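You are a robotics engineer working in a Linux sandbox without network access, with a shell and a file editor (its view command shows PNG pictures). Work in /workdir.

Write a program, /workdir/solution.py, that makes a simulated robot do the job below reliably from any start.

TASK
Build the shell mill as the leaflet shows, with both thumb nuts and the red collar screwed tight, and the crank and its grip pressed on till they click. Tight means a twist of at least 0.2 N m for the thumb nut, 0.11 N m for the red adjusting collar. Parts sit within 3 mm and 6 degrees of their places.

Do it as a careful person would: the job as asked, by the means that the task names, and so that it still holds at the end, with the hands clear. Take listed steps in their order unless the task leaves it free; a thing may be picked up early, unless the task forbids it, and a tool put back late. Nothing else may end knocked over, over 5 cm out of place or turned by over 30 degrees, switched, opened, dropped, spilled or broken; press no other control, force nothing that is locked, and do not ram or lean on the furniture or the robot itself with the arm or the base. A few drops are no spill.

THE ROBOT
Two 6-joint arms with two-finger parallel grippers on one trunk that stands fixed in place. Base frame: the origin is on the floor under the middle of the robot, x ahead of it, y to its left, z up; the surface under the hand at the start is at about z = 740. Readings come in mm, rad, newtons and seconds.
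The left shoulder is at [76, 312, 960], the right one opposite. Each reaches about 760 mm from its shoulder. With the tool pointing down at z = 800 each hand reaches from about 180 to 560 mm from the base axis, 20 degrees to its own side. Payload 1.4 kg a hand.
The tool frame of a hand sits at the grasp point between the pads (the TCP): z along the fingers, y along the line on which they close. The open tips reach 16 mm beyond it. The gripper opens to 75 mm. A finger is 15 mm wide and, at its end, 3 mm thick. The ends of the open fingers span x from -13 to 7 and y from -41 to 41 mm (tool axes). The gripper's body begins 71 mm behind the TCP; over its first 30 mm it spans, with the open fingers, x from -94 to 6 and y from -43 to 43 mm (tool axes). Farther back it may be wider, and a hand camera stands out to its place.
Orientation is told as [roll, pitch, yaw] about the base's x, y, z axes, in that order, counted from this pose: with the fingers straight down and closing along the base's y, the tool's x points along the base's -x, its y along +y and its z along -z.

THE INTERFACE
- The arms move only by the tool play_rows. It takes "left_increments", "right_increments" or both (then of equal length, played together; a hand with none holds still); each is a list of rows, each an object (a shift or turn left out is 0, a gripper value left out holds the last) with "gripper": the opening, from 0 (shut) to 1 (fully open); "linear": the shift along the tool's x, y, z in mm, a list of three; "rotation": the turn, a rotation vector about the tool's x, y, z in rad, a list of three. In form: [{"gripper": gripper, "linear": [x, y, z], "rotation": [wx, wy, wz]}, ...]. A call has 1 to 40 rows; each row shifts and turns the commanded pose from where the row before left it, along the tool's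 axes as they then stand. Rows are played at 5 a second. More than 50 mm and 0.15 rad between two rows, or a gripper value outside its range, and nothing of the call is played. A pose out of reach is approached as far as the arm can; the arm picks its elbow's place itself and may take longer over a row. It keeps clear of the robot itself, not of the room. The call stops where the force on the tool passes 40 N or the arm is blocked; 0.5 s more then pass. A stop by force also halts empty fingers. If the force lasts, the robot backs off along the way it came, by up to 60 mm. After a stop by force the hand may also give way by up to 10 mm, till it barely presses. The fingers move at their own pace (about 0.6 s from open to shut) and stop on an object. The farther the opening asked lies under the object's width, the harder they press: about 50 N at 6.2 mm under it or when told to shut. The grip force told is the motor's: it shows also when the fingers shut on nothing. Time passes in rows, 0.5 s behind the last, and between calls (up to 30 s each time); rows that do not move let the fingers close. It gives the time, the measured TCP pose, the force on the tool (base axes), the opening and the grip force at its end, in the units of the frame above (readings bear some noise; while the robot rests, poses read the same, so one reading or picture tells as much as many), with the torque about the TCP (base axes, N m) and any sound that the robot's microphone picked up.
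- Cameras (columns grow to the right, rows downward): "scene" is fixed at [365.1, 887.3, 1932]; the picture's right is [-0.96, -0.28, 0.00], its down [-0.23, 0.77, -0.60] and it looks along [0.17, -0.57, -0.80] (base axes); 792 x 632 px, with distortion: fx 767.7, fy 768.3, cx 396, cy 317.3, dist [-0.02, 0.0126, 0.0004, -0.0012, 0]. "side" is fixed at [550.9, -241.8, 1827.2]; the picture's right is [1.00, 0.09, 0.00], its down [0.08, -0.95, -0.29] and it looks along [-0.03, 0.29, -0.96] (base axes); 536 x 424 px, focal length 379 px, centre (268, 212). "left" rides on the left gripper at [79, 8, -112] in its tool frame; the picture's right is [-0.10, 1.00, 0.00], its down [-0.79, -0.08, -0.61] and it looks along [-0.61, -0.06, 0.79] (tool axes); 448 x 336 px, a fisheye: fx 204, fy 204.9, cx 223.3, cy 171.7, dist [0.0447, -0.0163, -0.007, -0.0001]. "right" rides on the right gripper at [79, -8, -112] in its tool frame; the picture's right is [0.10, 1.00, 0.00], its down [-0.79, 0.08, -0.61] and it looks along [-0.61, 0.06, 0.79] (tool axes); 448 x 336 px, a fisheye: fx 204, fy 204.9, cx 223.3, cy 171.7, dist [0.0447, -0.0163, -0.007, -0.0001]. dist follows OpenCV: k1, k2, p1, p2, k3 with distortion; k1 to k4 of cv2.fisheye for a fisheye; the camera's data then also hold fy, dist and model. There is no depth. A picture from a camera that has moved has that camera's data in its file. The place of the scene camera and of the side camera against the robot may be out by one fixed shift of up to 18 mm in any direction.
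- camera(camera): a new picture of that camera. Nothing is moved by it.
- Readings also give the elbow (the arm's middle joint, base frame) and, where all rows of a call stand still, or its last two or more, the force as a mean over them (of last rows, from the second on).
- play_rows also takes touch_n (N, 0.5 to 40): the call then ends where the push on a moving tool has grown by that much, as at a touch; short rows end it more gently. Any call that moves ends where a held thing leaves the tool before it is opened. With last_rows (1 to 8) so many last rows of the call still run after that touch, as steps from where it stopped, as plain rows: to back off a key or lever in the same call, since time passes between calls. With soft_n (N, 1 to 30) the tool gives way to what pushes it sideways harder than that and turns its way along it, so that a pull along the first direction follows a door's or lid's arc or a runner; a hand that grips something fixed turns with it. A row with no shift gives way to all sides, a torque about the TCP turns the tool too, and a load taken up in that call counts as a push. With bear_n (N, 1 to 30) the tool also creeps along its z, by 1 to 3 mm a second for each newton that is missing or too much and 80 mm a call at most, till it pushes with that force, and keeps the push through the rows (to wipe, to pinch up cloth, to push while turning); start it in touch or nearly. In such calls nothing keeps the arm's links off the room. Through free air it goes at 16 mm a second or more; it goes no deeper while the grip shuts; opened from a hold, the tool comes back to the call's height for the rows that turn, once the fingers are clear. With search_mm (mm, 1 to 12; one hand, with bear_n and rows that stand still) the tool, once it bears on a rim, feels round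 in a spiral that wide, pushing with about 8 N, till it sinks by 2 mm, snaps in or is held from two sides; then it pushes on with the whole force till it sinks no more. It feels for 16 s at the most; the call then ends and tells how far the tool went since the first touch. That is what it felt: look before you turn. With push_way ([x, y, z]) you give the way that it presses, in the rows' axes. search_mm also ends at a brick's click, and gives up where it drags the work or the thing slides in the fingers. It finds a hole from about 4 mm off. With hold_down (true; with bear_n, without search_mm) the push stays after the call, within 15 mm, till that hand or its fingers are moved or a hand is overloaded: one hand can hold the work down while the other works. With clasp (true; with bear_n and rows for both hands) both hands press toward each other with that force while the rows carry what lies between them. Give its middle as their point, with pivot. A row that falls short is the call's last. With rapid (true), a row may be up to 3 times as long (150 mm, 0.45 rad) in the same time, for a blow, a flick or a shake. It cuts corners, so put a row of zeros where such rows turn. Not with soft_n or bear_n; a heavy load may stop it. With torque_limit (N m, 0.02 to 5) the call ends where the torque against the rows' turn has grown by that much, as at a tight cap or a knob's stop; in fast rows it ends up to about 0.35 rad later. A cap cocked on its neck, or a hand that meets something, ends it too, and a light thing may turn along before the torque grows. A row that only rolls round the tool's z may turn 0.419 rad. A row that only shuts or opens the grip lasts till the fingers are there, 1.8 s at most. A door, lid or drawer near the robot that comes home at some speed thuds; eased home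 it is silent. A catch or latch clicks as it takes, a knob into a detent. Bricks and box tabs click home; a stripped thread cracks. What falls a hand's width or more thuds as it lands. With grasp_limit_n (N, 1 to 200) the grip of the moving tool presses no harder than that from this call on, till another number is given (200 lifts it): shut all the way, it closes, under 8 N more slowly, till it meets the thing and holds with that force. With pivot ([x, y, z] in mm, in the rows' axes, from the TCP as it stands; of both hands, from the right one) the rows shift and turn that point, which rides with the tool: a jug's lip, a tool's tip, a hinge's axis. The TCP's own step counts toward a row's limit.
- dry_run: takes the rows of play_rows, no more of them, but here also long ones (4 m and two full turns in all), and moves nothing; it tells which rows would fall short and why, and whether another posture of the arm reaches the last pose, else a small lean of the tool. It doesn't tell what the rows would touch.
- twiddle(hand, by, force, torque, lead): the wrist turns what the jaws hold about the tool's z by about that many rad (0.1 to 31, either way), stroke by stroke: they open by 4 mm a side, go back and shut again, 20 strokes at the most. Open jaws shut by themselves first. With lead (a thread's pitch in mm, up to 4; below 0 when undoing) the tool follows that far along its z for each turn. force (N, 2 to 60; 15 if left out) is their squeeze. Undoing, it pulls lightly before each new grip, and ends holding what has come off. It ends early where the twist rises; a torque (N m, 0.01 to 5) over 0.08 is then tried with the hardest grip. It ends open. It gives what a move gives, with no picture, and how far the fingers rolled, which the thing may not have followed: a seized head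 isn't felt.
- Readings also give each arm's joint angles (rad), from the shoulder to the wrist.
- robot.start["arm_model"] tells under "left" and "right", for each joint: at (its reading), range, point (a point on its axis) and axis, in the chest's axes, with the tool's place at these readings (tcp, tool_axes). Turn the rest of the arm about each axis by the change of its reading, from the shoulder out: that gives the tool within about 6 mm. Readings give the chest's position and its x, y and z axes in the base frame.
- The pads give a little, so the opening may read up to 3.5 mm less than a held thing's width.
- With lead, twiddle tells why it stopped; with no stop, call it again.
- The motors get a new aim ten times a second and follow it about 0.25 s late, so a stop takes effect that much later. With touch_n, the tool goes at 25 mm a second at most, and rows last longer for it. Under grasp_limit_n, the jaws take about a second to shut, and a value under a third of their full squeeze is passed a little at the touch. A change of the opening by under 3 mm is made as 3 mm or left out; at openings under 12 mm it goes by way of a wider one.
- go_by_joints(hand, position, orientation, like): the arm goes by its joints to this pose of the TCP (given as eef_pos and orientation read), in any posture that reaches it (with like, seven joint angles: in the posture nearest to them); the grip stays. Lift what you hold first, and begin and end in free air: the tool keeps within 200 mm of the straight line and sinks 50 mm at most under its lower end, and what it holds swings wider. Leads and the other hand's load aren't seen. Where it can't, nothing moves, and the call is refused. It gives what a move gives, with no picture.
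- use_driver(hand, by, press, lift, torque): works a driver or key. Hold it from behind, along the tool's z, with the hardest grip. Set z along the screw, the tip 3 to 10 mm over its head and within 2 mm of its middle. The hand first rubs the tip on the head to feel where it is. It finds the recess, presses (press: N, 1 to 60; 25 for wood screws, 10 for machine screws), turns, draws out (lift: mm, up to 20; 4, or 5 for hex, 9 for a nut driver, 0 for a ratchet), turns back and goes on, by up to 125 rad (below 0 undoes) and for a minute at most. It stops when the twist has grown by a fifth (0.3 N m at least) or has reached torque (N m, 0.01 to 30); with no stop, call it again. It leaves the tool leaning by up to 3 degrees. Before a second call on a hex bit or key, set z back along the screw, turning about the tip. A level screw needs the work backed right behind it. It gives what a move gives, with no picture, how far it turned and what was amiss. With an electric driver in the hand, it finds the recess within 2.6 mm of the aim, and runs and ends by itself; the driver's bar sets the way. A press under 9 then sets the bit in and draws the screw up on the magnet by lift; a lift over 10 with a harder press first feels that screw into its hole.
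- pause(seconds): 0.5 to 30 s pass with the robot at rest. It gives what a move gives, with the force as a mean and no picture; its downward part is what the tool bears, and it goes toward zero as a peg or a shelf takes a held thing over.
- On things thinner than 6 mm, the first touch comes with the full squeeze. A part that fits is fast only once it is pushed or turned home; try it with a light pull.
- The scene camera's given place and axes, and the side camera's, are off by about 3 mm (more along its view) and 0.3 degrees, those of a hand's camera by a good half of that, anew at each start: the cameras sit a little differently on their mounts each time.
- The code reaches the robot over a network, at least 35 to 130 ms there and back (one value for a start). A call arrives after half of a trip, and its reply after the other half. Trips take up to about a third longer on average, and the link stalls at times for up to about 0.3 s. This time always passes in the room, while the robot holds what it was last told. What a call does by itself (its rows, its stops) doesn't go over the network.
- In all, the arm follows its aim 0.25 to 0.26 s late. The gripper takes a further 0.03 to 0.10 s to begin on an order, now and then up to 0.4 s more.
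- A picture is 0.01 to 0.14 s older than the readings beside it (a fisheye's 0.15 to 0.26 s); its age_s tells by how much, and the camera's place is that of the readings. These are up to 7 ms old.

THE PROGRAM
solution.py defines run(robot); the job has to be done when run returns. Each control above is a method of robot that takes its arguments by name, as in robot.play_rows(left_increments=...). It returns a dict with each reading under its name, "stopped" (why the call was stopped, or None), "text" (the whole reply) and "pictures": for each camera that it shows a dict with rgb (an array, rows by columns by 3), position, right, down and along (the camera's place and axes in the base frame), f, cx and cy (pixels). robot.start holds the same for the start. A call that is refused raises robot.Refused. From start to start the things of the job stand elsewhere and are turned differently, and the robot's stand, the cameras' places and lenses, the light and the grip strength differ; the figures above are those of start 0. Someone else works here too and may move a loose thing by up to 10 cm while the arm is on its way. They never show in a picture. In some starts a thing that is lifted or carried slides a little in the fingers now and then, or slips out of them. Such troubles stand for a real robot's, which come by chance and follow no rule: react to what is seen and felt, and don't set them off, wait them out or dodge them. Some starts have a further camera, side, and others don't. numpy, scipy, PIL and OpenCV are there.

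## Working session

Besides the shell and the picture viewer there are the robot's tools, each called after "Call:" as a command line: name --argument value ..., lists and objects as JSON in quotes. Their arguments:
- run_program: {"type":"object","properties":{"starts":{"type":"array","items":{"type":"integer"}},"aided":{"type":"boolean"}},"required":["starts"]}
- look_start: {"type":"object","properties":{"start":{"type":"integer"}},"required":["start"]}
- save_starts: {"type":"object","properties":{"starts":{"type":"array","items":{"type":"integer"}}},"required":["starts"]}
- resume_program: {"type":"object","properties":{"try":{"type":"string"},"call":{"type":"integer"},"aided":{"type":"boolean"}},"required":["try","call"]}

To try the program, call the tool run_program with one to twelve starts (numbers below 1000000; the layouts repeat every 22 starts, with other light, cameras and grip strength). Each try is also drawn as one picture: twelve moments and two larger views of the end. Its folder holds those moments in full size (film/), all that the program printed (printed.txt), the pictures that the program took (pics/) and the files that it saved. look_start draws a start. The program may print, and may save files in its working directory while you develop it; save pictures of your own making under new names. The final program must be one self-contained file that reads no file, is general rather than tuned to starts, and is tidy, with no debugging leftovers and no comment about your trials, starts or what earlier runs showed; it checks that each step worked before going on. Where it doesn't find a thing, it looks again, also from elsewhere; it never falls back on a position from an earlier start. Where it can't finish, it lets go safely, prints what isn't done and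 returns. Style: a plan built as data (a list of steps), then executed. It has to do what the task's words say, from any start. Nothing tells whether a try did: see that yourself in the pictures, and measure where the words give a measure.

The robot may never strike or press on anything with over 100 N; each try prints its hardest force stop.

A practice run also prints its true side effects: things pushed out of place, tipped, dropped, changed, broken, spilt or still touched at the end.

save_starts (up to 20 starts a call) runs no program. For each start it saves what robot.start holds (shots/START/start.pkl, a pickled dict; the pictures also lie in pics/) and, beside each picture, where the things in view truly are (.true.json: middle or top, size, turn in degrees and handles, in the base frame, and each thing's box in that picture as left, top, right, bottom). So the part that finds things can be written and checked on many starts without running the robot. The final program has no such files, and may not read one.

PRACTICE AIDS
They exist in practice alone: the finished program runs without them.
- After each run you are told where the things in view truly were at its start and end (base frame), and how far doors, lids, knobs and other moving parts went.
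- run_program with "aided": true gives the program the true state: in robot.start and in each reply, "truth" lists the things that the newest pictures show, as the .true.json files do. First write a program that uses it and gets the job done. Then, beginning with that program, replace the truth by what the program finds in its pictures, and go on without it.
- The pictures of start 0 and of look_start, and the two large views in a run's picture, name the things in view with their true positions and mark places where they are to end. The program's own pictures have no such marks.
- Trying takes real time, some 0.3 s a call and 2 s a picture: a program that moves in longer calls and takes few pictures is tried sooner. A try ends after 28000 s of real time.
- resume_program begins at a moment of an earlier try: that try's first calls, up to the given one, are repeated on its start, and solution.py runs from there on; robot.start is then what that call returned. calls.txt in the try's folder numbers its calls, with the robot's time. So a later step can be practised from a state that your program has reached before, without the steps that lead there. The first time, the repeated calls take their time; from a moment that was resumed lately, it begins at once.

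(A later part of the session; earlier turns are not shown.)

Call:
run_program --starts '[2002,2003,2004,2005,2006,2007,2008,2009,2010,2011]'

```text
start 2002: the program ran to its end; ended at 1746 s after 1059 calls; force stops 0; side effects: none; picture: runs/047_start2002/film.png
truly, at the start (base frame, mm): meal drawer middle [550.0, -130.0, 771.0], turned -90.0 degrees; brass foot bush middle [332.0, -1.0, 759.0], turned -8.0 degrees; mill spindle middle [580.0, 195.0, 822.0], turned -90.0 degrees; orange sweeper middle [342.0, -148.0, 755.0], turned 129.0 degrees; cone burr middle [452.0, 273.0, 761.0], turned 81.0 degrees; feed worm middle [347.0, -246.0, 761.0], turned 78.0 degrees; burr housing middle [590.0, 310.0, 765.0], turned -90.0 degrees; ring burr middle [415.0, -260.0, 762.0], turned -90.0 degrees; green hopper middle [549.0, -320.0, 769.0], turned -5.0 degrees; finger guard middle [465.0, 354.0, 756.0], turned 121.0 degrees; mill bridge middle [619.0, 468.0, 759.0], turned -82.0 degrees; white top bush middle [543.0, 197.0, 760.0], turned 46.0 degrees; burr brush middle [540.0, 420.0, 794.0], turned -90.0 degrees; thumb nut middle [386.0, 66.0, 756.0], turned 133.0 degrees; thumb nut middle [351.0, 212.0, 756.0], turned 139.0 degrees; red adjusting collar middle [363.0, 410.0, 760.0], turned -59.0 degrees
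truly, at the end (base frame, mm): meal drawer middle [534.0, 49.0, 779.0], turned -90.0 degrees; brass foot bush middle [555.0, 50.0, 817.0], turned 51.0 degrees; mill spindle middle [555.0, 49.0, 883.0], turned -113.0 degrees; orange sweeper middle [555.0, 50.0, 837.0], turned 92.0 degrees; cone burr middle [554.0, 50.0, 855.0], turned 56.0 degrees; feed worm middle [554.0, 49.0, 879.0], turned 123.0 degrees; burr housing middle [555.0, 50.0, 833.0], turned -90.0 degrees; ring burr middle [555.0, 50.0, 856.0], turned -50.0 degrees; green hopper middle [555.0, 50.0, 889.0], turned 90.0 degrees; finger guard middle [554.0, 49.0, 899.0], turned 87.0 degrees; mill bridge middle [555.0, 50.0, 919.0], turned -89.0 degrees; white top bush middle [555.0, 49.0, 926.0], turned 37.0 degrees; burr brush middle [482.0, -24.0, 802.0], turned -90.0 degrees; thumb nut middle [555.0, 108.0, 926.0], turned 100.0 degrees; thumb nut middle [555.0, -8.0, 926.0], turned 37.0 degrees; red adjusting collar middle [555.0, 50.0, 932.0], turned -113.0 degrees
The mill is built.

start 2003: the program ran to its end; ended at 2057 s after 1300 calls; force stops 0; side effects: none; picture: runs/047_start2003/film.png
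truly, at the start (base frame, mm): meal drawer middle [500.0, -80.0, 771.0], turned -90.0 degrees; brass foot bush middle [260.0, 210.0, 750.0], turned 3.0 degrees; mill spindle middle [530.0, 245.0, 822.0], turned -90.0 degrees; orange sweeper middle [311.0, -51.0, 755.0], turned -160.0 degrees; cone burr middle [386.0, 299.0, 761.0], turned -59.0 degrees; feed worm middle [623.0, -152.0, 751.0], turned 105.0 degrees; burr housing middle [586.0, 401.0, 765.0], turned -85.0 degrees; ring burr middle [295.0, -114.0, 762.0], turned 98.0 degrees; green hopper middle [573.0, -299.0, 769.0], turned -102.0 degrees; finger guard middle [434.0, 420.0, 756.0], turned 177.0 degrees; mill bridge middle [299.0, 459.0, 759.0], turned -99.0 degrees; white top bush middle [628.0, 76.0, 751.0], turned 170.0 degrees; burr brush middle [490.0, 470.0, 794.0], turned -90.0 degrees; thumb nut middle [260.0, 62.0, 749.0], turned -157.0 degrees; thumb nut middle [359.0, 197.0, 756.0], turned 83.0 degrees; red adjusting collar middle [298.0, 329.0, 760.0], turned -67.0 degrees
truly, at the end (base frame, mm): meal drawer middle [484.0, 99.0, 779.0], turned -90.0 degrees; brass foot bush middle [505.0, 100.0, 817.0], turned -69.0 degrees; mill spindle middle [505.0, 100.0, 883.0], turned -105.0 degrees; orange sweeper middle [504.0, 100.0, 837.0], turned -94.0 degrees; cone burr middle [505.0, 100.0, 855.0], turned -106.0 degrees; feed worm middle [505.0, 100.0, 879.0], turned 105.0 degrees; burr housing middle [504.0, 100.0, 833.0], turned -90.0 degrees; ring burr middle [504.0, 99.0, 856.0], turned 153.0 degrees; green hopper middle [505.0, 99.0, 889.0], turned -90.0 degrees; finger guard middle [505.0, 100.0, 899.0], turned 150.0 degrees; mill bridge middle [505.0, 100.0, 919.0], turned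 -90.0 degrees; white top bush middle [505.0, 100.0, 926.0], turned -157.0 degrees; burr brush middle [431.0, 26.0, 802.0], turned -150.0 degrees; thumb nut middle [505.0, 42.0, 926.0], turned 85.0 degrees; thumb nut middle [505.0, 158.0, 926.0], turned 89.0 degrees; red adjusting collar middle [505.0, 100.0, 932.0], turned -170.0 degrees
Setback: the brush has been moved
Setback: the brush doesn't go on
The mill is built.

start 2004: the program ran to its end; ended at 1950 s after 1192 calls; force stops 0; side effects: none; picture: runs/047_start2004/film.png
truly, at the start (base frame, mm): meal drawer middle [626.0, -214.0, 771.0], turned 1.0 degrees; brass foot bush middle [437.0, -92.0, 759.0], turned 62.0 degrees; mill spindle middle [580.0, 95.0, 822.0], turned -90.0 degrees; orange sweeper middle [326.0, -206.0, 755.0], turned -23.0 degrees; cone burr middle [370.0, 160.0, 761.0], turned 105.0 degrees; feed worm middle [375.0, -460.0, 761.0], turned -72.0 degrees; burr housing middle [424.0, 349.0, 765.0], turned -26.0 degrees; ring burr middle [471.0, -437.0, 762.0], turned -160.0 degrees; green hopper middle [656.0, -415.0, 766.0], turned -5.0 degrees; finger guard middle [625.0, 366.0, 756.0], turned 135.0 degrees; mill bridge middle [573.0, 164.0, 759.0], turned 22.0 degrees; white top bush middle [413.0, 2.0, 760.0], turned -150.0 degrees; burr brush middle [540.0, 320.0, 794.0], turned -90.0 degrees; thumb nut middle [677.0, -61.0, 747.0], turned 81.0 degrees; thumb nut middle [334.0, 9.0, 756.0], turned -54.0 degrees; red adjusting collar middle [341.0, 242.0, 760.0], turned -33.0 degrees
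truly, at the end (base frame, mm): meal drawer middle [534.0, -50.0, 779.0], turned -90.0 degrees; brass foot bush middle [555.0, -50.0, 817.0], turned 105.0 degrees; mill spindle middle [555.0, -51.0, 883.0], turned -133.0 degrees; orange sweeper middle [555.0, -50.0, 837.0], turned 86.0 degrees; cone burr middle [555.0, -51.0, 855.0], turned 54.0 degrees; feed worm middle [555.0, -51.0, 879.0], turned -52.0 degrees; burr housing middle [556.0, -50.0, 833.0], turned -90.0 degrees; ring burr middle [555.0, -51.0, 856.0], turned 177.0 degrees; green hopper middle [555.0, -50.0, 889.0], turned 90.0 degrees; finger guard middle [555.0, -51.0, 899.0], turned 147.0 degrees; mill bridge middle [555.0, -50.0, 919.0], turned -90.0 degrees; white top bush middle [555.0, -51.0, 926.0], turned -124.0 degrees; burr brush middle [482.0, -124.0, 802.0], turned -90.0 degrees; thumb nut middle [555.0, -108.0, 926.0], turned -2.0 degrees; thumb nut middle [555.0, 8.0, 926.0], turned -61.0 degrees; red adjusting collar middle [555.0, -50.0, 932.0], turned -51.0 degrees
The mill is built.

start 2005: the program ran to its end; ended at 1965 s after 1224 calls; force stops 0; side effects: none; picture: runs/047_start2005/film.png
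truly, at the start (base frame, mm): meal drawer middle [597.0, -183.0, 771.0], turned 144.0 degrees; brass foot bush middle [681.0, -45.0, 750.0], turned 58.0 degrees; mill spindle middle [580.0, 145.0, 822.0], turned -90.0 degrees; orange sweeper middle [333.0, -221.0, 755.0], turned 150.0 degrees; cone burr middle [371.0, 216.0, 761.0], turned -115.0 degrees; feed worm middle [472.0, -288.0, 761.0], turned 113.0 degrees; burr housing middle [578.0, 252.0, 765.0], turned 82.0 degrees; ring burr middle [375.0, -310.0, 762.0], turned 4.0 degrees; green hopper middle [590.0, -359.0, 769.0], turned 136.0 degrees; finger guard middle [332.0, 318.0, 756.0], turned -29.0 degrees; mill bridge middle [485.0, 262.0, 759.0], turned 92.0 degrees; white top bush middle [513.0, 160.0, 760.0], turned 6.0 degrees; burr brush middle [540.0, 370.0, 794.0], turned -90.0 degrees; thumb nut middle [394.0, -66.0, 756.0], turned -89.0 degrees; thumb nut middle [311.0, 4.0, 749.0], turned 18.0 degrees; red adjusting collar middle [467.0, 424.0, 760.0], turned 8.0 degrees
truly, at the end (base frame, mm): meal drawer middle [534.0, -1.0, 779.0], turned -90.0 degrees; brass foot bush middle [555.0, 0.0, 817.0], turned 97.0 degrees; mill spindle middle [555.0, 0.0, 883.0], turned -114.0 degrees; orange sweeper middle [555.0, 0.0, 837.0], turned 86.0 degrees; cone burr middle [555.0, 0.0, 855.0], turned -173.0 degrees; feed worm middle [555.0, 0.0, 879.0], turned 145.0 degrees; burr housing middle [554.0, 0.0, 833.0], turned 90.0 degrees; ring burr middle [555.0, 0.0, 856.0], turned 55.0 degrees; green hopper middle [555.0, 0.0, 889.0], turned -90.0 degrees; finger guard middle [555.0, 0.0, 899.0], turned -91.0 degrees; mill bridge middle [555.0, 0.0, 919.0], turned 90.0 degrees; white top bush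 middle [555.0, 0.0, 926.0], turned -12.0 degrees; burr brush middle [482.0, -74.0, 802.0], turned -91.0 degrees; thumb nut middle [555.0, -58.0, 926.0], turned 157.0 degrees; thumb nut middle [555.0, 58.0, 926.0], turned 75.0 degrees; red adjusting collar middle [555.0, 0.0, 932.0], turned -47.0 degrees
Setback: the bridge has slipped out of the jaws
The mill is built.

start 2006: the program ran to its end; ended at 1859 s after 1123 calls; force stops 0; side effects: none; picture: runs/047_start2006/film.png
truly, at the start (base frame, mm): meal drawer middle [631.0, -153.0, 771.0], turned -71.0 degrees; brass foot bush middle [441.0, -13.0, 759.0], turned 178.0 degrees; mill spindle middle [580.0, 195.0, 822.0], turned -90.0 degrees; orange sweeper middle [324.0, -262.0, 755.0], turned -148.0 degrees; cone burr middle [401.0, 500.0, 758.0], turned 153.0 degrees; feed worm middle [506.0, -242.0, 761.0], turned 81.0 degrees; burr housing middle [590.0, 310.0, 765.0], turned -90.0 degrees; ring burr middle [406.0, -181.0, 762.0], turned -178.0 degrees; green hopper middle [656.0, -318.0, 766.0], turned 37.0 degrees; finger guard middle [432.0, 284.0, 756.0], turned 132.0 degrees; mill bridge middle [505.0, 310.0, 759.0], turned -90.0 degrees; white top bush middle [628.0, 208.0, 760.0], turned 59.0 degrees; burr brush middle [540.0, 420.0, 794.0], turned -90.0 degrees; thumb nut middle [323.0, -28.0, 756.0], turned 172.0 degrees; thumb nut middle [341.0, 35.0, 756.0], turned -35.0 degrees; red adjusting collar middle [340.0, 306.0, 760.0], turned -102.0 degrees
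truly, at the end (base frame, mm): meal drawer middle [534.0, 49.0, 779.0], turned -90.0 degrees; brass foot bush middle [555.0, 50.0, 817.0], turned 137.0 degrees; mill spindle middle [555.0, 49.0, 883.0], turned -111.0 degrees; orange sweeper middle [555.0, 50.0, 837.0], turned -90.0 degrees; cone burr middle [555.0, 50.0, 855.0], turned 68.0 degrees; feed worm middle [555.0, 49.0, 879.0], turned 87.0 degrees; burr housing middle [555.0, 50.0, 833.0], turned -90.0 degrees; ring burr middle [554.0, 50.0, 856.0], turned -138.0 degrees; green hopper middle [555.0, 50.0, 889.0], turned 90.0 degrees; finger guard middle [555.0, 49.0, 899.0], turned 89.0 degrees; mill bridge middle [555.0, 50.0, 919.0], turned -90.0 degrees; white top bush middle [555.0, 49.0, 926.0], turned 25.0 degrees; burr brush middle [482.0, -24.0, 802.0], turned -86.0 degrees; thumb nut middle [555.0, -8.0, 926.0], turned 116.0 degrees; thumb nut middle [555.0, 108.0, 926.0], turned -2.0 degrees; red adjusting collar middle [555.0, 50.0, 932.0], turned -115.0 degrees
The mill is built.

start 2007: the program ran to its end; ended at 1867 s after 1157 calls; force stops 0; side effects: none; picture: runs/047_start2007/film.png
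truly, at the start (base frame, mm): meal drawer middle [550.0, -230.0, 771.0], turned -90.0 degrees; brass foot bush middle [413.0, -86.0, 759.0], turned -98.0 degrees; mill spindle middle [580.0, 95.0, 822.0], turned -90.0 degrees; orange sweeper middle [354.0, -206.0, 755.0], turned -179.0 degrees; cone burr middle [449.0, 383.0, 761.0], turned 38.0 degrees; feed worm middle [353.0, -287.0, 761.0], turned -70.0 degrees; burr housing middle [590.0, 210.0, 765.0], turned -90.0 degrees; ring burr middle [333.0, -378.0, 762.0], turned 156.0 degrees; green hopper middle [629.0, -438.0, 769.0], turned 122.0 degrees; finger guard middle [351.0, 261.0, 756.0], turned 59.0 degrees; mill bridge middle [505.0, 210.0, 759.0], turned -90.0 degrees; white top bush middle [538.0, 91.0, 760.0], turned 40.0 degrees; burr brush middle [540.0, 320.0, 794.0], turned -90.0 degrees; thumb nut middle [341.0, 2.0, 756.0], turned 151.0 degrees; thumb nut middle [353.0, 53.0, 756.0], turned 61.0 degrees; red adjusting collar middle [435.0, 256.0, 760.0], turned 143.0 degrees
truly, at the end (base frame, mm): meal drawer middle [534.0, -49.0, 779.0], turned -90.0 degrees; brass foot bush middle [555.0, -50.0, 817.0], turned -89.0 degrees; mill spindle middle [555.0, -50.0, 883.0], turned -102.0 degrees; orange sweeper middle [555.0, -49.0, 837.0], turned -92.0 degrees; cone burr middle [555.0, -50.0, 855.0], turned 13.0 degrees; feed worm middle [555.0, -50.0, 879.0], turned -44.0 degrees; burr housing middle [555.0, -50.0, 833.0], turned -90.0 degrees; ring burr middle [555.0, -50.0, 856.0], turned 124.0 degrees; green hopper middle [555.0, -50.0, 889.0], turned -90.0 degrees; finger guard middle [555.0, -50.0, 899.0], turned 30.0 degrees; mill bridge middle [555.0, -50.0, 919.0], turned -90.0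 degrees; white top bush middle [555.0, -50.0, 926.0], turned 22.0 degrees; burr brush middle [482.0, -124.0, 802.0], turned -88.0 degrees; thumb nut middle [555.0, -108.0, 926.0], turned 78.0 degrees; thumb nut middle [555.0, 8.0, 926.0], turned 5.0 degrees; red adjusting collar middle [555.0, -50.0, 932.0], turned 105.0 degrees
The mill is built.

start 2008: the program ran to its end; ended at 1964 s after 1242 calls; force stops 0; side effects: none; picture: runs/047_start2008/film.png
truly, at the start (base frame, mm): meal drawer middle [623.0, -251.0, 771.0], turned 180.0 degrees; brass foot bush middle [356.0, 44.0, 759.0], turned 35.0 degrees; mill spindle middle [580.0, 95.0, 822.0], turned -90.0 degrees; orange sweeper middle [430.0, -470.0, 755.0], turned -129.0 degrees; cone burr middle [374.0, 157.0, 761.0], turned 90.0 degrees; feed worm middle [361.0, -216.0, 761.0], turned 93.0 degrees; burr housing middle [596.0, 238.0, 765.0], turned -92.0 degrees; ring burr middle [352.0, -467.0, 762.0], turned -94.0 degrees; green hopper middle [576.0, -453.0, 769.0], turned 139.0 degrees; finger guard middle [462.0, 273.0, 756.0], turned -15.0 degrees; mill bridge middle [355.0, 299.0, 759.0], turned -81.0 degrees; white top bush middle [652.0, 80.0, 751.0], turned -58.0 degrees; burr brush middle [540.0, 320.0, 794.0], turned -90.0 degrees; thumb nut middle [343.0, 93.0, 756.0], turned -46.0 degrees; thumb nut middle [415.0, -100.0, 756.0], turned -128.0 degrees; red adjusting collar middle [477.0, 169.0, 760.0], turned 120.0 degrees
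truly, at the end (base frame, mm): meal drawer middle [534.0, -50.0, 779.0], turned -90.0 degrees; brass foot bush middle [555.0, -50.0, 817.0], turned 66.0 degrees; mill spindle middle [555.0, -50.0, 883.0], turned -93.0 degrees; orange sweeper middle [555.0, -50.0, 837.0], turned -90.0 degrees; cone burr middle [555.0, -50.0, 855.0], turned 45.0 degrees; feed worm middle [555.0, -50.0, 879.0], turned 143.0 degrees; burr housing middle [555.0, -50.0, 833.0], turned -90.0 degrees; ring burr middle [555.0, -51.0, 856.0], turned -28.0 degrees; green hopper middle [556.0, -50.0, 889.0], turned -90.0 degrees; finger guard middle [555.0, -51.0, 899.0], turned -30.0 degrees; mill bridge middle [555.0, -50.0, 919.0], turned -90.0 degrees; white top bush middle [555.0, -50.0, 926.0], turned -83.0 degrees; burr brush middle [483.0, -124.0, 802.0], turned -90.0 degrees; thumb nut middle [555.0, 8.0, 926.0], turned -61.0 degrees; thumb nut middle [555.0, -108.0, 926.0], turned 142.0 degrees; red adjusting collar middle [555.0, -50.0, 932.0], turned 110.0 degrees
Setback: the drawer doesn't go on
The mill is built.

start 2009: the program ran to its end; ended at 1870 s after 1092 calls; force stops 0; side effects: none; picture: runs/047_start2009/film.png
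truly, at the start (base frame, mm): meal drawer middle [550.0, -280.0, 771.0], turned -90.0 degrees; brass foot bush middle [418.0, -148.0, 759.0], turned 170.0 degrees; mill spindle middle [580.0, 45.0, 822.0], turned -90.0 degrees; orange sweeper middle [348.0, -335.0, 755.0], turned -149.0 degrees; cone burr middle [463.0, 205.0, 761.0], turned -40.0 degrees; feed worm middle [290.0, -226.0, 751.0], turned 78.0 degrees; burr housing middle [416.0, 359.0, 762.0], turned -3.0 degrees; ring burr middle [353.0, -504.0, 762.0], turned 164.0 degrees; green hopper middle [589.0, -459.0, 769.0], turned 122.0 degrees; finger guard middle [337.0, 210.0, 756.0], turned 25.0 degrees; mill bridge middle [561.0, 144.0, 759.0], turned 175.0 degrees; white top bush middle [587.0, 95.0, 760.0], turned -175.0 degrees; burr brush middle [540.0, 270.0, 794.0], turned -90.0 degrees; thumb nut middle [342.0, 39.0, 756.0], turned 4.0 degrees; thumb nut middle [328.0, -53.0, 756.0], turned -120.0 degrees; red adjusting collar middle [617.0, 224.0, 760.0], turned 95.0 degrees
truly, at the end (base frame, mm): meal drawer middle [534.0, -100.0, 779.0], turned -90.0 degrees; brass foot bush middle [555.0, -100.0, 817.0], turned 142.0 degrees; mill spindle middle [555.0, -100.0, 883.0], turned -91.0 degrees; orange sweeper middle [555.0, -100.0, 837.0], turned -90.0 degrees; cone burr middle [556.0, -100.0, 855.0], turned -103.0 degrees; feed worm middle [556.0, -100.0, 879.0], turned 133.0 degrees; burr housing middle [555.0, -100.0, 833.0], turned -90.0 degrees; ring burr middle [555.0, -100.0, 856.0], turned 175.0 degrees; green hopper middle [556.0, -100.0, 889.0], turned -90.0 degrees; finger guard middle [555.0, -101.0, 899.0], turned -32.0 degrees; mill bridge middle [556.0, -100.0, 919.0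], turned 90.0 degrees; white top bush middle [555.0, -101.0, 926.0], turned 156.0 degrees; burr brush middle [483.0, -174.0, 802.0], turned -60.0 degrees; thumb nut middle [555.0, -42.0, 926.0], turned -32.0 degrees; thumb nut middle [555.0, -158.0, 926.0], turned 154.0 degrees; red adjusting collar middle [556.0, -100.0, 932.0], turned 31.0 degrees
Setback: the jaws didn't close on the cone as planned
The mill is built.

start 2010: the program ran to its end; ended at 1813 s after 1112 calls; force stops 0; side effects: none; picture: runs/047_start2010/film.png
truly, at the start (base frame, mm): meal drawer middle [513.0, -130.0, 771.0], turned 106.0 degrees; brass foot bush middle [520.0, 239.0, 759.0], turned -8.0 degrees; mill spindle middle [530.0, 195.0, 822.0], turned -90.0 degrees; orange sweeper middle [322.0, -347.0, 755.0], turned -100.0 degrees; cone burr middle [285.0, 246.0, 761.0], turned -130.0 degrees; feed worm middle [289.0, -287.0, 761.0], turned -154.0 degrees; burr housing middle [426.0, 463.0, 765.0], turned -88.0 degrees; ring burr middle [365.0, -260.0, 762.0], turned -90.0 degrees; green hopper middle [510.0, -312.0, 769.0], turned 20.0 degrees; finger guard middle [310.0, 330.0, 756.0], turned -127.0 degrees; mill bridge middle [455.0, 310.0, 759.0], turned -90.0 degrees; white top bush middle [603.0, -1.0, 751.0], turned 149.0 degrees; burr brush middle [490.0, 420.0, 794.0], turned -90.0 degrees; thumb nut middle [600.0, 208.0, 749.0], turned -76.0 degrees; thumb nut middle [319.0, 2.0, 756.0], turned 72.0 degrees; red adjusting collar middle [539.0, 444.0, 760.0], turned -8.0 degrees
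truly, at the end (base frame, mm): meal drawer middle [484.0, 49.0, 779.0], turned -90.0 degrees; brass foot bush middle [505.0, 50.0, 817.0], turned 11.0 degrees; mill spindle middle [505.0, 50.0, 883.0], turned -111.0 degrees; orange sweeper middle [505.0, 50.0, 837.0], turned -92.0 degrees; cone burr middle [505.0, 50.0, 855.0], turned 168.0 degrees; feed worm middle [505.0, 50.0, 879.0], turned -100.0 degrees; burr housing middle [505.0, 49.0, 833.0], turned -90.0 degrees; ring burr middle [506.0, 49.0, 856.0], turned -51.0 degrees; green hopper middle [505.0, 50.0, 889.0], turned 90.0 degrees; finger guard middle [505.0, 50.0, 899.0], turned -153.0 degrees; mill bridge middle [505.0, 50.0, 919.0], turned -90.0 degrees; white top bush middle [505.0, 50.0, 926.0], turned -173.0 degrees; burr brush middle [432.0, -24.0, 802.0], turned -91.0 degrees; thumb nut middle [505.0, -8.0, 926.0], turned -145.0 degrees; thumb nut middle [505.0, 108.0, 926.0], turned 83.0 degrees; red adjusting collar middle [505.0, 50.0, 932.0], turned 14.0 degrees
The mill is built.

start 2011: the program ran to its end; ended at 1852 s after 1120 calls; force stops 0; side effects: none; picture: runs/047_start2011/film.png
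truly, at the start (base frame, mm): meal drawer middle [500.0, -230.0, 771.0], turned -90.0 degrees; brass foot bush middle [307.0, 42.0, 759.0], turned -75.0 degrees; mill spindle middle [530.0, 95.0, 822.0], turned -90.0 degrees; orange sweeper middle [256.0, -166.0, 746.0], turned 91.0 degrees; cone burr middle [263.0, 155.0, 759.0], turned 39.0 degrees; feed worm middle [436.0, -385.0, 761.0], turned 111.0 degrees; burr housing middle [562.0, 369.0, 765.0], turned 105.0 degrees; ring burr middle [390.0, -315.0, 762.0], turned -69.0 degrees; green hopper middle [314.0, -474.0, 769.0], turned 86.0 degrees; finger guard middle [348.0, 218.0, 756.0], turned -20.0 degrees; mill bridge middle [512.0, 173.0, 759.0], turned -17.0 degrees; white top bush middle [302.0, 1.0, 760.0], turned -73.0 degrees; burr brush middle [490.0, 320.0, 794.0], turned -90.0 degrees; thumb nut middle [621.0, -125.0, 747.0], turned -75.0 degrees; thumb nut middle [370.0, -102.0, 756.0], turned -179.0 degrees; red adjusting collar middle [382.0, 401.0, 757.0], turned 136.0 degrees
truly, at the end (base frame, mm): meal drawer middle [484.0, -49.0, 779.0], turned -90.0 degrees; brass foot bush middle [505.0, -50.0, 817.0], turned -147.0 degrees; mill spindle middle [505.0, -51.0, 884.0], turned -105.0 degrees; orange sweeper middle [506.0, -50.0, 837.0], turned -95.0 degrees; cone burr middle [505.0, -51.0, 855.0], turned -119.0 degrees; feed worm middle [506.0, -51.0, 879.0], turned 147.0 degrees; burr housing middle [505.0, -51.0, 833.0], turned 90.0 degrees; ring burr middle [505.0, -51.0, 856.0], turned -104.0 degrees; green hopper middle [505.0, -50.0, 889.0], turned -90.0 degrees; finger guard middle [506.0, -51.0, 899.0], turned -34.0 degrees; mill bridge middle [505.0, -51.0, 919.0], turned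 -90.0 degrees; white top bush middle [505.0, -51.0, 926.0], turned -71.0 degrees; burr brush middle [432.0, -125.0, 802.0], turned -91.0 degrees; thumb nut middle [505.0, 8.0, 926.0], turned -94.0 degrees; thumb nut middle [505.0, -108.0, 926.0], turned 63.0 degrees; red adjusting collar middle [505.0, -51.0, 932.0], turned 58.0 degrees
The mill is built.
```

```bash
cd /workdir && cp solution.py old/final_b.py && cp -r src old/src_047 && sed -n 1,520p solution.py
```

```text
"""Builds the shell mill of the leaflet with two soft arms and their hand cameras.

The steps are listed in PLAN, at the end. The parts are found by matching their shapes to pictures, which also tell
how the arms differ from their readings. One hand fits each part while the other hand's camera watches. A step counts
as done once the part is seen on its seat, a thread withstands its twist and a push fit has clicked.
Lengths are in millimetres.
"""
import itertools
import math
import re
import time
from contextlib import contextmanager, suppress
from dataclasses import dataclass, field
from functools import cache, cached_property, partial

import cv2
import numpy as np
from scipy.linalg import block_diag
from scipy.optimize import linear_sum_assignment
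from scipy.spatial import ConvexHull, KDTree
from scipy.spatial.distance import cdist
from scipy.spatial.transform import Rotation


# ---------------------------------------------------------------- poses and arm kinematics

UP = np.array([0.0, 0.0, 1.0])
DEGREE = math.pi / 180
DOWN_POSE = np.diag([-1.0, 1.0, -1.0])
SIDE = {"left": 1.0, "right": -1.0}
SHOULDER = {hand: np.array([60.0, 300.0 * side, 960.0]) for hand, side in SIDE.items()}
UPPER, FORE, FORE_ANGLE = 264.0, math.hypot(245.0, 60.0), math.atan2(60.0, 245.0)
WRIST, HAND, CRANKED = 74.0, 166.3, 44.0
JOINT_LOW = np.array([-2.583, -1.536, 0.035, -1.536, 0.035, -2.059])
JOINT_HIGH = np.array([3.019, 2.059, 3.054, 1.536, 3.107, 2.059])


def norm(v):
    return np.linalg.norm(v, axis=-1)


def dot(a, b):
    return (a * b).sum(-1)


def unit(v):
    return np.asarray(v, float) / np.maximum(norm(v), 1e-12)[..., None]


def turn(vector):
    return Rotation.from_rotvec(np.array(vector, float)).as_matrix()


def turn_vector(matrix):
    return Rotation.from_matrix(matrix[..., :3, :3]).as_rotvec()


def yawed(angle):
    return turn(np.multiply.outer(angle, UP))


def pose(rotation=np.eye(3), position=(0.0, 0.0, 0.0)):
    out = np.zeros(np.broadcast_shapes(np.shape(rotation)[:-2], np.shape(position)[:-1]) + (4, 4))
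    out[..., :3, :3], out[..., :3, 3], out[..., 3, 3] = rotation, position, 1.0
    return out


def shifted(place, shift):
    return pose(place[..., :3, :3], place[..., :3, 3] + shift)


def turned(place, vector, about):
    """The pose turned by a rotation vector round a point."""
    rotation = turn(vector)
    return pose(rotation, about - rotation @ about) @ place


def inverse(place):
    back = np.swapaxes(place[..., :3, :3], -1, -2)
    return pose(back, -(back @ place[..., :3, 3:])[..., 0])


def apply(place, points):
    """Points carried by a pose; with several poses, one set of points for each."""
    origin = place[:3, 3] if place.ndim == 2 else place[..., None, :3, 3]
    return np.asarray(points, float) @ np.swapaxes(place[..., :3, :3], -1, -2) + origin


def between(start, end, count):
    """Evenly spaced poses after start, up to and with end."""
    share = np.arange(1, count + 1)[:, None] / count
    rotations = start[:3, :3] @ turn(share * turn_vector(inverse(start) @ end))
    return pose(rotations, start[:3, 3] + share * (end[:3, 3] - start[:3, 3]))


def attitude(heading, pitch):
    """Tool axes with level jaws, the fingers leaning by pitch from straight down toward heading."""
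    return yawed(heading) @ turn(np.multiply.outer(pitch, [0.0, -1.0, 0.0])) @ DOWN_POSE


def swung(first, second, angle):
    """Two square axes turned in their own plane."""
    c, s = np.cos(angle)[..., None], np.sin(angle)[..., None]
    return c * first + s * second, c * second - s * first


def joints_for(hand, tool):
    """The six joint angles for tool poses; NaN where a pose lies beyond the arm's length."""
    side, x, z = SIDE[hand], tool[..., :3, 0], tool[..., :3, 2]
    wrist = tool[..., :3, 3] - CRANKED * x - HAND * z - SHOULDER[hand]
    azimuth = np.arctan2(wrist[..., 1], wrist[..., 0])
    out, across = swung(*np.eye(3)[:2], azimuth)
    dip = np.arctan2(-z[..., 2], dot(z, out))
    r, h = dot(wrist, out) - 20.0 - WRIST * np.cos(dip), wrist[..., 2] + WRIST * np.sin(dip)
    c = (r * r + h * h - UPPER ** 2 - FORE ** 2) / (2 * UPPER * FORE)
    bend = np.arccos(np.where(abs(c) < 1, c, np.nan))
    shoulder = np.arctan2(r, h) - np.arctan2(FORE * np.sin(bend), UPPER + FORE * c)
    swing = np.arcsin(np.clip(dot(z, across), -1, 1))
    normal = swung(out, -UP, dip)[1]
    roll = np.arctan2(dot(np.cross(normal, x), z), dot(normal, x))
    return np.stack([-side * azimuth, shoulder, bend + FORE_ANGLE, dip - shoulder - bend - FORE_ANGLE + math.pi / 2,
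                     math.pi / 2 + side * swing, -side * roll], -1)


def frames_for(hand, joints):
    """A point on each joint's axis, the axes, and the tool's pose."""
    side, q = SIDE[hand], np.moveaxis(joints, -1, 0)
    out, across = swung(*np.eye(3)[:2], -side * q[0])
    points = [SHOULDER[hand] + 0.0 * out, SHOULDER[hand] + 20.0 * out]
    over, ahead = UP, out
    for angle, length, rise in ((q[1], 0.0, UPPER), (q[2] - math.pi / 2, 245.0, 60.0), (q[3], WRIST, 0.0)):
        over, ahead = swung(over, ahead, angle)
        points.append(points[-1] + length * ahead + rise * over)
    ahead, sideways = swung(ahead, across, side * (q[4] - math.pi / 2))
    sideways, back = swung(sideways, over, -side * q[5])
    axes = [0.0 * out - side * UP, across, across, across, side * over, -side * ahead]
    tool = pose(np.stack([-back, sideways, ahead], -1), points[-1] + HAND * ahead - CRANKED * back)
    return np.stack(points + points[-1:], -2), np.stack(axes, -2), tool


def tool_for(hand, joints):
    return frames_for(hand, joints)[2]


# ---------------------------------------------------------------- solids


def spaced(start, end, step):
    """Points evenly spread along a line, half a step in from its ends."""
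    start, end = np.asarray(start, float), np.asarray(end, float)
    count = max(1, int(norm(end - start) / step + 0.513))
    return start + (end - start) * ((np.arange(count) + 0.5) / count)[:, None]


def circle(radius, step):
    """Unit spokes of a circle in the plane z = 0, about a step apart at this radius."""
    count = max(8, int(2 * math.pi * radius / step))
    angle = 2 * math.pi * np.arange(count) / count
    return np.column_stack([np.cos(angle), np.sin(angle), np.zeros(count)])


class Lathe:
    """A solid of revolution; its outline of (radius, height) runs counter-clockwise."""

    def __init__(self, paint, outline, at=(0.0, 0.0, 0.0), rotation=np.eye(3)):
        self.paint, self.frame = paint, pose(rotation, at)
        self.start = np.array(outline, float)
        self.run = np.roll(self.start, -1, 0) - self.start

    def distance(self, points):
        local = apply(inverse(self.frame), points)
        gap = np.stack([np.hypot(local[:, 0], local[:, 1]), local[:, 2]], -1)[:, None] - self.start
        along = np.clip((gap * self.run).sum(-1) / (self.run ** 2).sum(-1), 0, 1)
        nearest = norm(gap - along[..., None] * self.run).min(1)
        rise = np.where(self.run[:, 1] == 0, 1e-9, self.run[:, 1])
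        crossed = ((gap[..., 1] < 0) != (gap[..., 1] < rise)) & (gap[..., 0] < gap[..., 1] / rise * self.run[:, 0])
        return np.where(crossed.sum(1) % 2 == 1, -nearest, nearest)

    def creases(self, step):
        for (r, z), before, after in zip(self.start, np.roll(self.run, 1, 0), self.run):
            if r > 0:
                spokes = circle(r, step)
                faces = [(spokes * unit(run)[1] - UP * unit(run)[0]) @ self.frame[:3, :3].T for run in (before, after)]
                yield apply(self.frame, spokes * r + UP * z), np.cross(UP, spokes) @ self.frame[:3, :3].T, *faces

    def skin(self, step):
        rings = np.vstack([np.linspace(a, a + run, math.ceil(norm(run) / step), endpoint=False)
                           for a, run in zip(self.start, self.run)])
        return np.vstack([apply(self.frame, circle(r, step) * r + UP * z) for r, z in rings if r > 0])


class Hull:
    """A convex solid given by its corners."""

    def __init__(self, paint, corners):
        self.paint, self.corners = paint, np.array(corners, float)
        planes = ConvexHull(self.corners).equations
        self.planes = planes[np.unique(planes.round(5), axis=0, return_index=True)[1]]

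    def distance(self, points):
        return (points @ self.planes[:, :3].T + self.planes[:, 3]).max(-1)

    def creases(self, step):
        touch = abs(self.corners @ self.planes[:, :3].T + self.planes[:, 3]) < 1e-5
        for i, j in zip(*np.triu_indices(len(self.corners), 1)):
            faces = self.planes[touch[i] & touch[j], :3]
            if len(faces) == 2:
                points = spaced(self.corners[i], self.corners[j], step)
                yield points, *(np.tile(v, (len(points), 1)) for v in (unit(self.corners[j] - self.corners[i]), *faces))

    def skin(self, step):
        points = [self.corners] + [crease[0] for crease in self.creases(step)]
        for plane in self.planes:
            basis = np.linalg.svd(plane[None, :3])[2][1:]
            flat = self.corners @ basis.T
            lines = [np.arange(low + step, high, 1.6 * step) for low, high in zip(flat.min(0), flat.max(0))]
            grid = np.array(list(itertools.product(*lines))).reshape(-1, 2) @ basis - plane[:3] * plane[3]
            points.append(grid[self.distance(grid) < 1e-6])
        return np.vstack(points)


def block(paint, xs, ys, zs, yaw=0.0):
    return Hull(paint, np.array([(x, y, z) for x in xs for y in ys for z in zs], float) @ yawed(yaw).T)


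class Shape:
    """A rigid thing made of lathes and hulls."""

    def __init__(self, solids, step=1.5):
        self.solids, self.step = solids, step
        self.skin = np.vstack([solid.skin(3.4 * step) for solid in solids])
        self.middle = (self.skin.min(0) + self.skin.max(0)) / 2
        self.radius = norm(self.skin - self.middle).max()
        self.hulls = [(i, s) for i, s in enumerate(solids) if isinstance(s, Hull)]
        self.bands = np.array([[*s.frame[:3, 3], *s.frame[:3, 2], *a, *run, i] for i, s in enumerate(solids)
                               if isinstance(s, Lathe) for a, run in zip(s.start, s.run)
                               if a[0] > 0 or run[0] > 0]).reshape(-1, 11)
        points, ways, first, second = (np.vstack(c) for c in zip(*(c for s in solids for c in s.creases(step))))
        aside = unit(np.cross(ways, first + second))
        out = np.cross(aside, ways)
        bare = np.min([self.distance(points + 0.1 * out + sign * 0.3 * aside) for sign in (-1, 1)], 0) > 0
        self.creases = points[bare], ways[bare], first[bare], second[bare]

    def distance(self, points):
        return np.min([solid.distance(points) for solid in self.solids], 0)

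    def cast(self, eye, rays):
        """How far unit rays from the eye go till they meet the shape, and which solid they meet."""
        depth, solid = np.full(len(rays), np.inf), np.zeros(len(rays), int)
        to_middle = self.middle - eye
        near = np.flatnonzero(to_middle @ to_middle - np.maximum(rays @ to_middle, 0) ** 2 < self.radius ** 2)
        if not len(near):
            return depth, solid
        rays, hits, owners = rays[near], [], []
        with np.errstate(all="ignore"):
            if len(self.bands):
                gap, axis = eye - self.bands[:, :3], self.bands[:, 3:6]
                r0, z0, dr, dz, owner = self.bands[:, 6:].T
                height, climb = (gap * axis).sum(1), rays @ axis.T
                qa, qb, qc = 1 - climb ** 2, rays @ gap.T - height * climb, (gap ** 2).sum(1) - height ** 2
                u, v = r0 * dz + dr * (height - z0), dr * climb
                a, b, c = dz * dz * qa - v * v, dz * dz * qb - u * v, dz * dz * qc - u * u
                root = np.where(dz == 0, 0.0, np.sqrt(b * b - a * c))
                t = (-b - np.sign(dz) * root) / a
                r, z = np.sqrt((qa * t + 2 * qb) * t + qc) - r0, height + t * climb - z0
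                along = (r * dr + z * dz) / (dr * dr + dz * dz)
                hits.append(np.where((t > 0) & (along >= 0) & (along <= 1) & (abs(r * dz - z * dr) < 0.05), t, np.inf))
                owners += list(owner)
            for index, hull in self.hulls:
                slope = hull.planes[:, :3] @ rays.T
                t = -(hull.planes[:, :3] @ eye + hull.planes[:, 3])[:, None] / slope
                enter, leave = np.where(slope < 0, t, 0.0).max(0), np.where(slope >= 0, t, np.inf).min(0)
                hits.append(np.where((enter < leave) & (enter > 0), enter, np.inf)[:, None])
                owners.append(index)
        hits = np.hstack(hits)
        depth[near], solid[near] = hits.min(1), np.array(owners, int)[hits.argmin(1)]
        return depth, solid

    def edges(self, eye, spacing):
        """Points and directions of the creases and outlines that the eye sees."""
        points, ways, first, second = self.creases
        front = [((eye - points) * face).sum(1) > 0 for face in (first, second)]
        shown = (front[0] != front[1]) | (front[0] & ((first * second).sum(1) < 0.6))
        points, ways = [points[shown]], [ways[shown]]
        origin, axis, (r0, z0, dr, dz) = self.bands[:, :3], self.bands[:, 3:6], self.bands[:, 6:10].T
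        height = ((eye - origin) * axis).sum(1)
        toward = eye - origin - height[:, None] * axis
        away = norm(toward) + 1e-9
        cosine = (r0 * dz + dr * (height - z0)) / (dz * away + 1e-12)
        counts = np.where(abs(cosine) < 1, np.hypot(dr, dz) / self.step + 0.513, 0).astype(int)
        band = np.repeat(np.arange(len(counts)), counts)
        along = ((np.arange(len(band)) - (np.cumsum(counts) - counts)[band] + 0.5) / counts[band])[:, None]
        toward, axis, cosine = (toward / away[:, None])[band], axis[band], cosine[band, None]
        for sign in (-1, 1):
            spoke = toward * cosine + sign * np.cross(axis, toward) * np.sqrt(1 - cosine ** 2)
            run = spoke * dr[band, None] + axis * dz[band, None]
            points.append(origin[band] + spoke * r0[band, None] + axis * z0[band, None] + along * run)
            ways.append(unit(run))
        points, ways = np.vstack(points), np.vstack(ways)
        pick = np.arange(0, len(points) - 0.5, max(1.0, spacing / self.step)).astype(int)
        points, ways = points[pick], ways[pick]
        reach = norm(points - eye)
        seen = self.cast(eye, (points - eye) / reach[:, None])[0] > reach - 0.4
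        return points[seen], ways[seen]


# ---------------------------------------------------------------- the kit
# A part's frame has its origin in the middle of its underside and its long axis along y.
# The mill's frame lies on its axis, on the board's top; the board's frame is where the mill's is at first.

BOARD = np.array([[-235.0, -441.0], [85.0, 441.0]])
PLATE = np.array([[-89.0, -90.0], [65.0, 90.0]])
BOARD_THICKNESS, PLATE_THICKNESS = 9.0, 7.0
STUD_Y, STUD_TOP = 58.0, 188.0
LEAFLET_LEAN = 0.42
CUP = (-73.0, -74.0)
HOLDERS = {"spindle": (25.0, 145.0, 0.0), "brush": (-15.0, 370.0, 0.0)}


def tube(paint, inner, outer, bottom, top, at=(0.0, 0.0, 0.0)):
    return Lathe(paint, [(inner, bottom), (outer, bottom), (outer, top), (inner, top)], at)


def ears(paint, root, bottom, top):
    """Two arms with the lugs that go over the studs."""
    return [solid for s in (-1, 1) for solid in (block(paint, (-8, 8), (s * root, s * 52), (bottom, top)),
                                                 tube(paint, 4.5, 10.5, bottom, top, (0, s * STUD_Y, 0)))]


@dataclass
class Bite:
    """Where the jaws may take a part: a point between them, the width there, and the headings that fit.

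    graze is how far the finger tips may ride up on the part as they shut."""
    point: tuple
    width: float
    headings: tuple = tuple(range(0, 360, 10))
    cost: float = 0.0
    depth: float = 5.5
    graze: float = 0.0

    def tools(self, heading, pitch):
        """Tool poses in the part's frame, with the finger tips a depth beyond the point."""
        anchor = np.stack([3.2 * abs(np.sin(2 * pitch)), 0 * pitch, 0 * pitch + 16 - self.depth], -1)
        return pose(attitude(heading, pitch), self.point) @ pose(position=-anchor)


@dataclass(eq=False)
class Kind:
    """A kind of part: its solids, how often it repeats in a turn (0 if round), its mass in kg and its bites."""
    solids: list
    repeats: int
    mass: float = 0.0
    bites: list = field(default_factory=list)
    step: float = 1.5

    @cached_property
    def shape(self):
        return Shape(self.solids, self.step)

    @cached_property
    def likenesses(self):
        """The turns that leave the part as it is."""
        count = self.repeats or 36
        return pose(yawed(2 * math.pi * np.arange(count) / count))

    @cached_property
    def rests(self):
        """The attitudes in which the part lies still on a level top, the upright one first."""
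        planes, centre = ConvexHull(self.shape.skin).equations, self.shape.skin.mean(0)
        depths = planes[:, :3] @ centre + planes[:, 3]
        feet = centre - depths[:, None] * planes[:, :3]
        steady = (feet @ planes[:, :3].T + planes[:, 3]).max(1) < 1e-3
        downs = [-UP]
        for down in planes[steady, :3][np.argsort(-depths[steady])]:
            if (self.likenesses[:, :3, :3] @ down @ np.transpose(downs)).max() < (0.9 if self.repeats else 0.8):
                downs.append(down)
        return [turn([0, math.acos(np.clip(-z, -1, 1)), 0]) @ yawed(-math.atan2(y + 0.0, x + 0.0) * (self.repeats > 0))
                for x, y, z in downs]


MILL = Kind([
    block("grey", *PLATE.T, (0, PLATE_THICKNESS)), block("brown", (-54, 54), (-74, 74), (56, 68)),
    *[block("brown", (-49.5, 50), (s * 44, s * 62), (7, 56)) for s in (-1, 1)],
    *[Lathe("steel", [(0, 68), (4, 68), (4, STUD_TOP - 4), (2, STUD_TOP), (0, STUD_TOP)], (0, s * STUD_Y, 0))
      for s in (-1, 1)],
    tube("grey", 6.5, 11, 7, 29, (*CUP, 0)), tube("dark", 0, 24, 68, 68.2), tube("grey", 8, 12, 68, 68.4)], 1)
SOCKETS = Kind([tube("brown", 4.5, 12, 0, 16, HOLDERS["spindle"]),
                tube("brown", 6.5, 14.5, 0, 20, HOLDERS["brush"])], 1)
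PLANK = Kind([block("board", *BOARD.T, (-BOARD_THICKNESS, 0))], 1, step=12.0)

KINDS = {
    "drawer": Kind([
        block("wood", (-39, -31), (-50, 50), (0, 45)), block("wood", (-31, 59), (-42, 42), (0, 4)),
        *[block("wood", (-31, 59), (s * 37, s * 42), (0, 38)) for s in (-1, 1)],
        block("wood", (54, 59), (-42, 42), (0, 38)),
        Lathe("brass", [(0, 0), (4, 0), (4, 12), (11, 12), (11, 18), (8, 20), (0, 20)], (-39, 0, 24),
              turn([0, -math.pi / 2, 0]))], 1, 0.1,
        [Bite((-54, 0, 24), 22, (0,), depth=10), *[Bite((5, s * 39.5, 27), 5, (0, 180), 1.0) for s in (-1, 1)],
         *[Bite((-35, s * 26, 35), 8, (90, 270), 2.0) for s in (-1, 1)], Bite((56.5, 0, 26), 5, (90, 270), 2.0)]),
    "foot": Kind([Lathe("brass", [(0, 0), (6.5, 0), (7.7, 1.2), (7.7, 10), (11, 10), (11, 20), (6, 20), (4.3, 18),
                                  (4.3, 3), (0, 3)])], 0, 0.04, [Bite((0, 0, 16.3), 22)]),
    "spindle": Kind([Lathe("steel", [(0, 0), (2.5, 0), (4, 2), (4, 17), (8, 17), (8, 20), (4, 20), (4, 143), (2, 146),
                                     (0, 146)])], 0, 0.065,
                    [Bite((0, 0, 82), 8, depth=12), Bite((0, 0, 72), 8, cost=2.0, depth=3.5),
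                     Bite((0, 0, 131), 8, cost=1.5, depth=10)]),
    "sweeper": Kind([tube("orange", 4.3, 9, 0, 12),
                     *[block("orange", (-1.4, 1.4), (s * 8, s * 22), (0, 8)) for s in (-1, 1)]], 2, 0.005,
                    [Bite((0, 0, 8.7), 18), Bite((0, 0, 8.5), 44, (0, 180), 1.0),
                     *[Bite(yawed(h * DEGREE) @ (0, s * 6, 4), 30, (h, h + 180), 6.0, depth=3.5, graze=5)
                       for h in (-20, 20) for s in (-1, 1)]]),
    "cone": Kind([Lathe("steel", [(4.3, 0), (18, 0), (18, 7), (11, 24), (4.3, 24)])], 0, 0.125,
                 [Bite((0, 0, 8.3), 36)]),
    "worm": Kind([Lathe("grey", [(4.3, 0), (9, 0), (9, 2), (11.3, 4), (11.3, 20), (9, 22), (9, 24), (4.3, 24)])],
                 0, 0.05, [Bite((0, 0, 11), 23)]),
    "housing": Kind([tube("green", 25, 30, 0, 32), *ears("green", 27, 0, 12)], 2, 0.24, [Bite((0, 0, 21), 60)]),
    "ring": Kind([Lathe("steel", [(20, 0), (23.4, 0), (24.6, 6), (29, 6), (29, 26), (18, 26), (15, 20)])], 0, 0.26,
                 [Bite((0, 0, 17.5), 58)]),
    "hopper": Kind([Lathe("green", [(18, 0), (24, 0), (24.2, 3), (41, 31), (41, 40), (38, 40), (38, 32), (18, 3)]),
                    *ears("green", 39, 29, 40)], 2, 0.08,
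                   [*[Bite((0, s * STUD_Y, 32), 21) for s in (-1, 1)],
                    *[Bite((0, s * 53.2, 39.5), 30.5, (0, 180), 1.5) for s in (-1, 1)]]),
    "guard": Kind([tube("yellow", 4.4, 8, 0, 14), tube("yellow", 25, 28, 0, 3),
                   *[block("yellow", (-1.2, 1.2), (7, 26), (0, 3), k * math.pi / 3) for k in range(6)]], 6, 0.01,
                  [Bite((0, 0, 11.5), 16)]),
    "bridge": Kind([Lathe("grey", [(8, 0), (12.5, 0), (12.5, 10), (12, 10), (12, 20), (8, 20)]),
                    *ears("grey", 9, 0, 10)], 2, 0.16, [Bite((0, 0, 18.5), 24)]),
    "top": Kind([Lathe("white", [(4.3, 0), (7.5, 0), (7.5, 14), (12, 14), (12, 23), (4.3, 23)])], 0, 0.01,
                [Bite((0, 0, 19.7), 24)]),
    "nut": Kind([Lathe("brass", [(4.3, 0), (8.5, 0), (8.5, 4), (13.8, 4), (13.8, 14), (4.3, 14)])], 0, 0.045,
                [Bite((0, 0, 9.5), 27.6)]),
    "collar": Kind([Lathe("red", [(12.5, 0), (19, 0), (19, 22), (4.7, 22), (4.7, 19), (12.5, 19)])], 0, 0.02,
                   [Bite((0, 0, 12), 38)]),
    "crank": Kind([Lathe("grey", [(4.2, 0), (11, 0), (11, 16), (9.5, 18), (0, 18), (0, 12), (4.2, 12)]),
                   block("grey", (-7, 7), (-82, -9), (0.4, 5.5)),
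                   Lathe("steel", [(0, 5.5), (4, 5.5), (4, 20), (2.5, 22), (0, 22)], (0, -73.5, 0))], 1, 0.1,
                  [Bite((0, 0, 13.8), 22)]),
    "grip": Kind([Lathe("wood", [(4.2, 0), (10, 0), (10.5, 15), (13.7, 22), (13, 30), (5, 34), (0, 34), (0, 17),
                                 (4.2, 17)])], 0, 0.01, [Bite((0, 0, 23), 27.4)]),
    "brush": Kind([tube("blue", 0, 6, 0, 58), Lathe("steel", [(0, 58), (6.4, 58), (6.4, 70), (9, 90), (0, 90)])],
                  0, 0.02, [Bite((0, 0, 40), 12, depth=10), Bite((0, 0, 35), 12, cost=2.0, depth=4)]),
}

# The hand, in the tool's frame; a finger's inner face lies in y = 0.
FINGER_SECTIONS = [[(x, y, z) for x in (back, 7) for y in (inner, outer)] for z, back, inner, outer in (
    (16, -7, 0, 1.2), (-12, -26, 0.3, 6), (-42, -55, 2, 18.5), (-58, -94, 0, 24), (-71, -94, 0, 24))]
FINGER = Kind([Hull("dark", a + b) for a, b in zip(FINGER_SECTIONS, FINGER_SECTIONS[1:])], 1)
FINGER_RIM = np.vstack([*np.linspace(FINGER_SECTIONS[0], FINGER_SECTIONS[1], 5), *FINGER_SECTIONS[2:]])
FINGER_BOUNDS = np.array(list(itertools.product((-94, -60, -26, 7), (-1, 1), (-71, -42, -13, 16))), float)
PALM = Kind([block("dark", (-94, 7), (-50, 50), (-100, -55)), tube("dark", 0, 32, -200, -100, (-CRANKED, 0, 0))],
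            1, step=8.0)


# ---------------------------------------------------------------- pictures

BLURS = (5.0, 2.5, 1.2)


class View:
    """A picture with its lens and the pose of its camera (x right, y down, z along)."""

    def __init__(self, name, picture):
        self.name = name
        self.rgb = np.ascontiguousarray(picture["rgb"])
        axes = np.column_stack([picture["right"], picture["down"], picture["along"]])
        self.told = pose(Rotation.from_matrix(axes).as_matrix(), picture["position"])
        self.pose, self.hands, self.supports = self.told.copy(), [], {}
        self.focal = np.array([picture["f"], picture.get("fy", picture["f"])], float)
        self.centre = np.array([picture["cx"], picture["cy"]], float)
        self.fisheye = picture.get("model") == "fisheye"
        self.dist = np.array(picture.get("dist", np.zeros(5)), float)

    def pixels(self, points):
        """Where points given in the camera's axes fall in the picture."""
        k, xy, z = self.dist, points[..., :2], points[..., 2]
        if self.fisheye:
            r = np.maximum(np.hypot(xy[..., 0], xy[..., 1]), 1e-9)
            t = np.arctan2(r, z)
            s = np.minimum(t * t, 1.9)
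            flat = xy * (t * (1 + s * (k[0] + s * (k[1] + s * (k[2] + s * k[3])))) / r)[..., None]
        else:
            x, y = xy[..., 0] / np.maximum(z, 1.0), xy[..., 1] / np.maximum(z, 1.0)
            s = np.minimum(x * x + y * y, 1.5)
            gain = 1 + s * (k[0] + s * (k[1] + s * k[4]))
            flat = np.stack([x * gain + 2 * k[2] * x * y + k[3] * (s + 2 * x * x),
                             y * gain + 2 * k[3] * x * y + k[2] * (s + 2 * y * y)], -1)
        return flat * self.focal + self.centre

    def rays(self, pixels):
        """Unit directions, in the camera's axes, of the rays through pixels."""
        k, flat = self.dist, (np.asarray(pixels, float) - self.centre) / self.focal
        if self.fisheye:
            bent = np.maximum(np.hypot(flat[..., 0], flat[..., 1]), 1e-9)
            t = bent
            for _ in range(5):
                s = np.minimum(t * t, 1.9)
                t = bent / (1 + s * (k[0] + s * (k[1] + s * (k[2] + s * k[3]))))
            return np.concatenate([flat * (np.sin(t) / bent)[..., None], np.cos(t)[..., None]], -1)
        ray = np.concatenate([flat, np.ones_like(flat[..., :1])], -1)
        for _ in range(4):
            ray[..., :2] += flat - (self.pixels(ray) - self.centre) / self.focal
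        return unit(ray)

    def project(self, points):
        return self.pixels(apply(inverse(self.pose), points))

    def slopes(self, points):
        """The pixels of base-frame points and their change with each coordinate (n x 2 x 3)."""
        uv = self.project(points[:, None] + np.vstack([np.zeros(3), 0.01 * np.eye(3)]))
        return uv[:, 0], (uv[:, 1:] - uv[:, :1]).transpose(0, 2, 1) / 0.01

    def shows(self, uv, margin=3.0):
        inside = np.all((uv > margin) & (uv < np.array(self.rgb.shape[1::-1]) - 1 - margin), -1)
        return inside & (norm(uv - self.centre) < 221 - margin) if self.fisheye else inside

    @cached_property
    def gradient(self):
        smooth = cv2.GaussianBlur(self.rgb.astype(np.float32), (0, 0), 0.6)
        smooth *= 150.0 / np.percentile(smooth[::4, ::4].mean(-1), 80)
        return [cv2.Scharr(smooth, cv2.CV_32F, 1 - k, k, scale=1 / 32) for k in (0, 1)]
```

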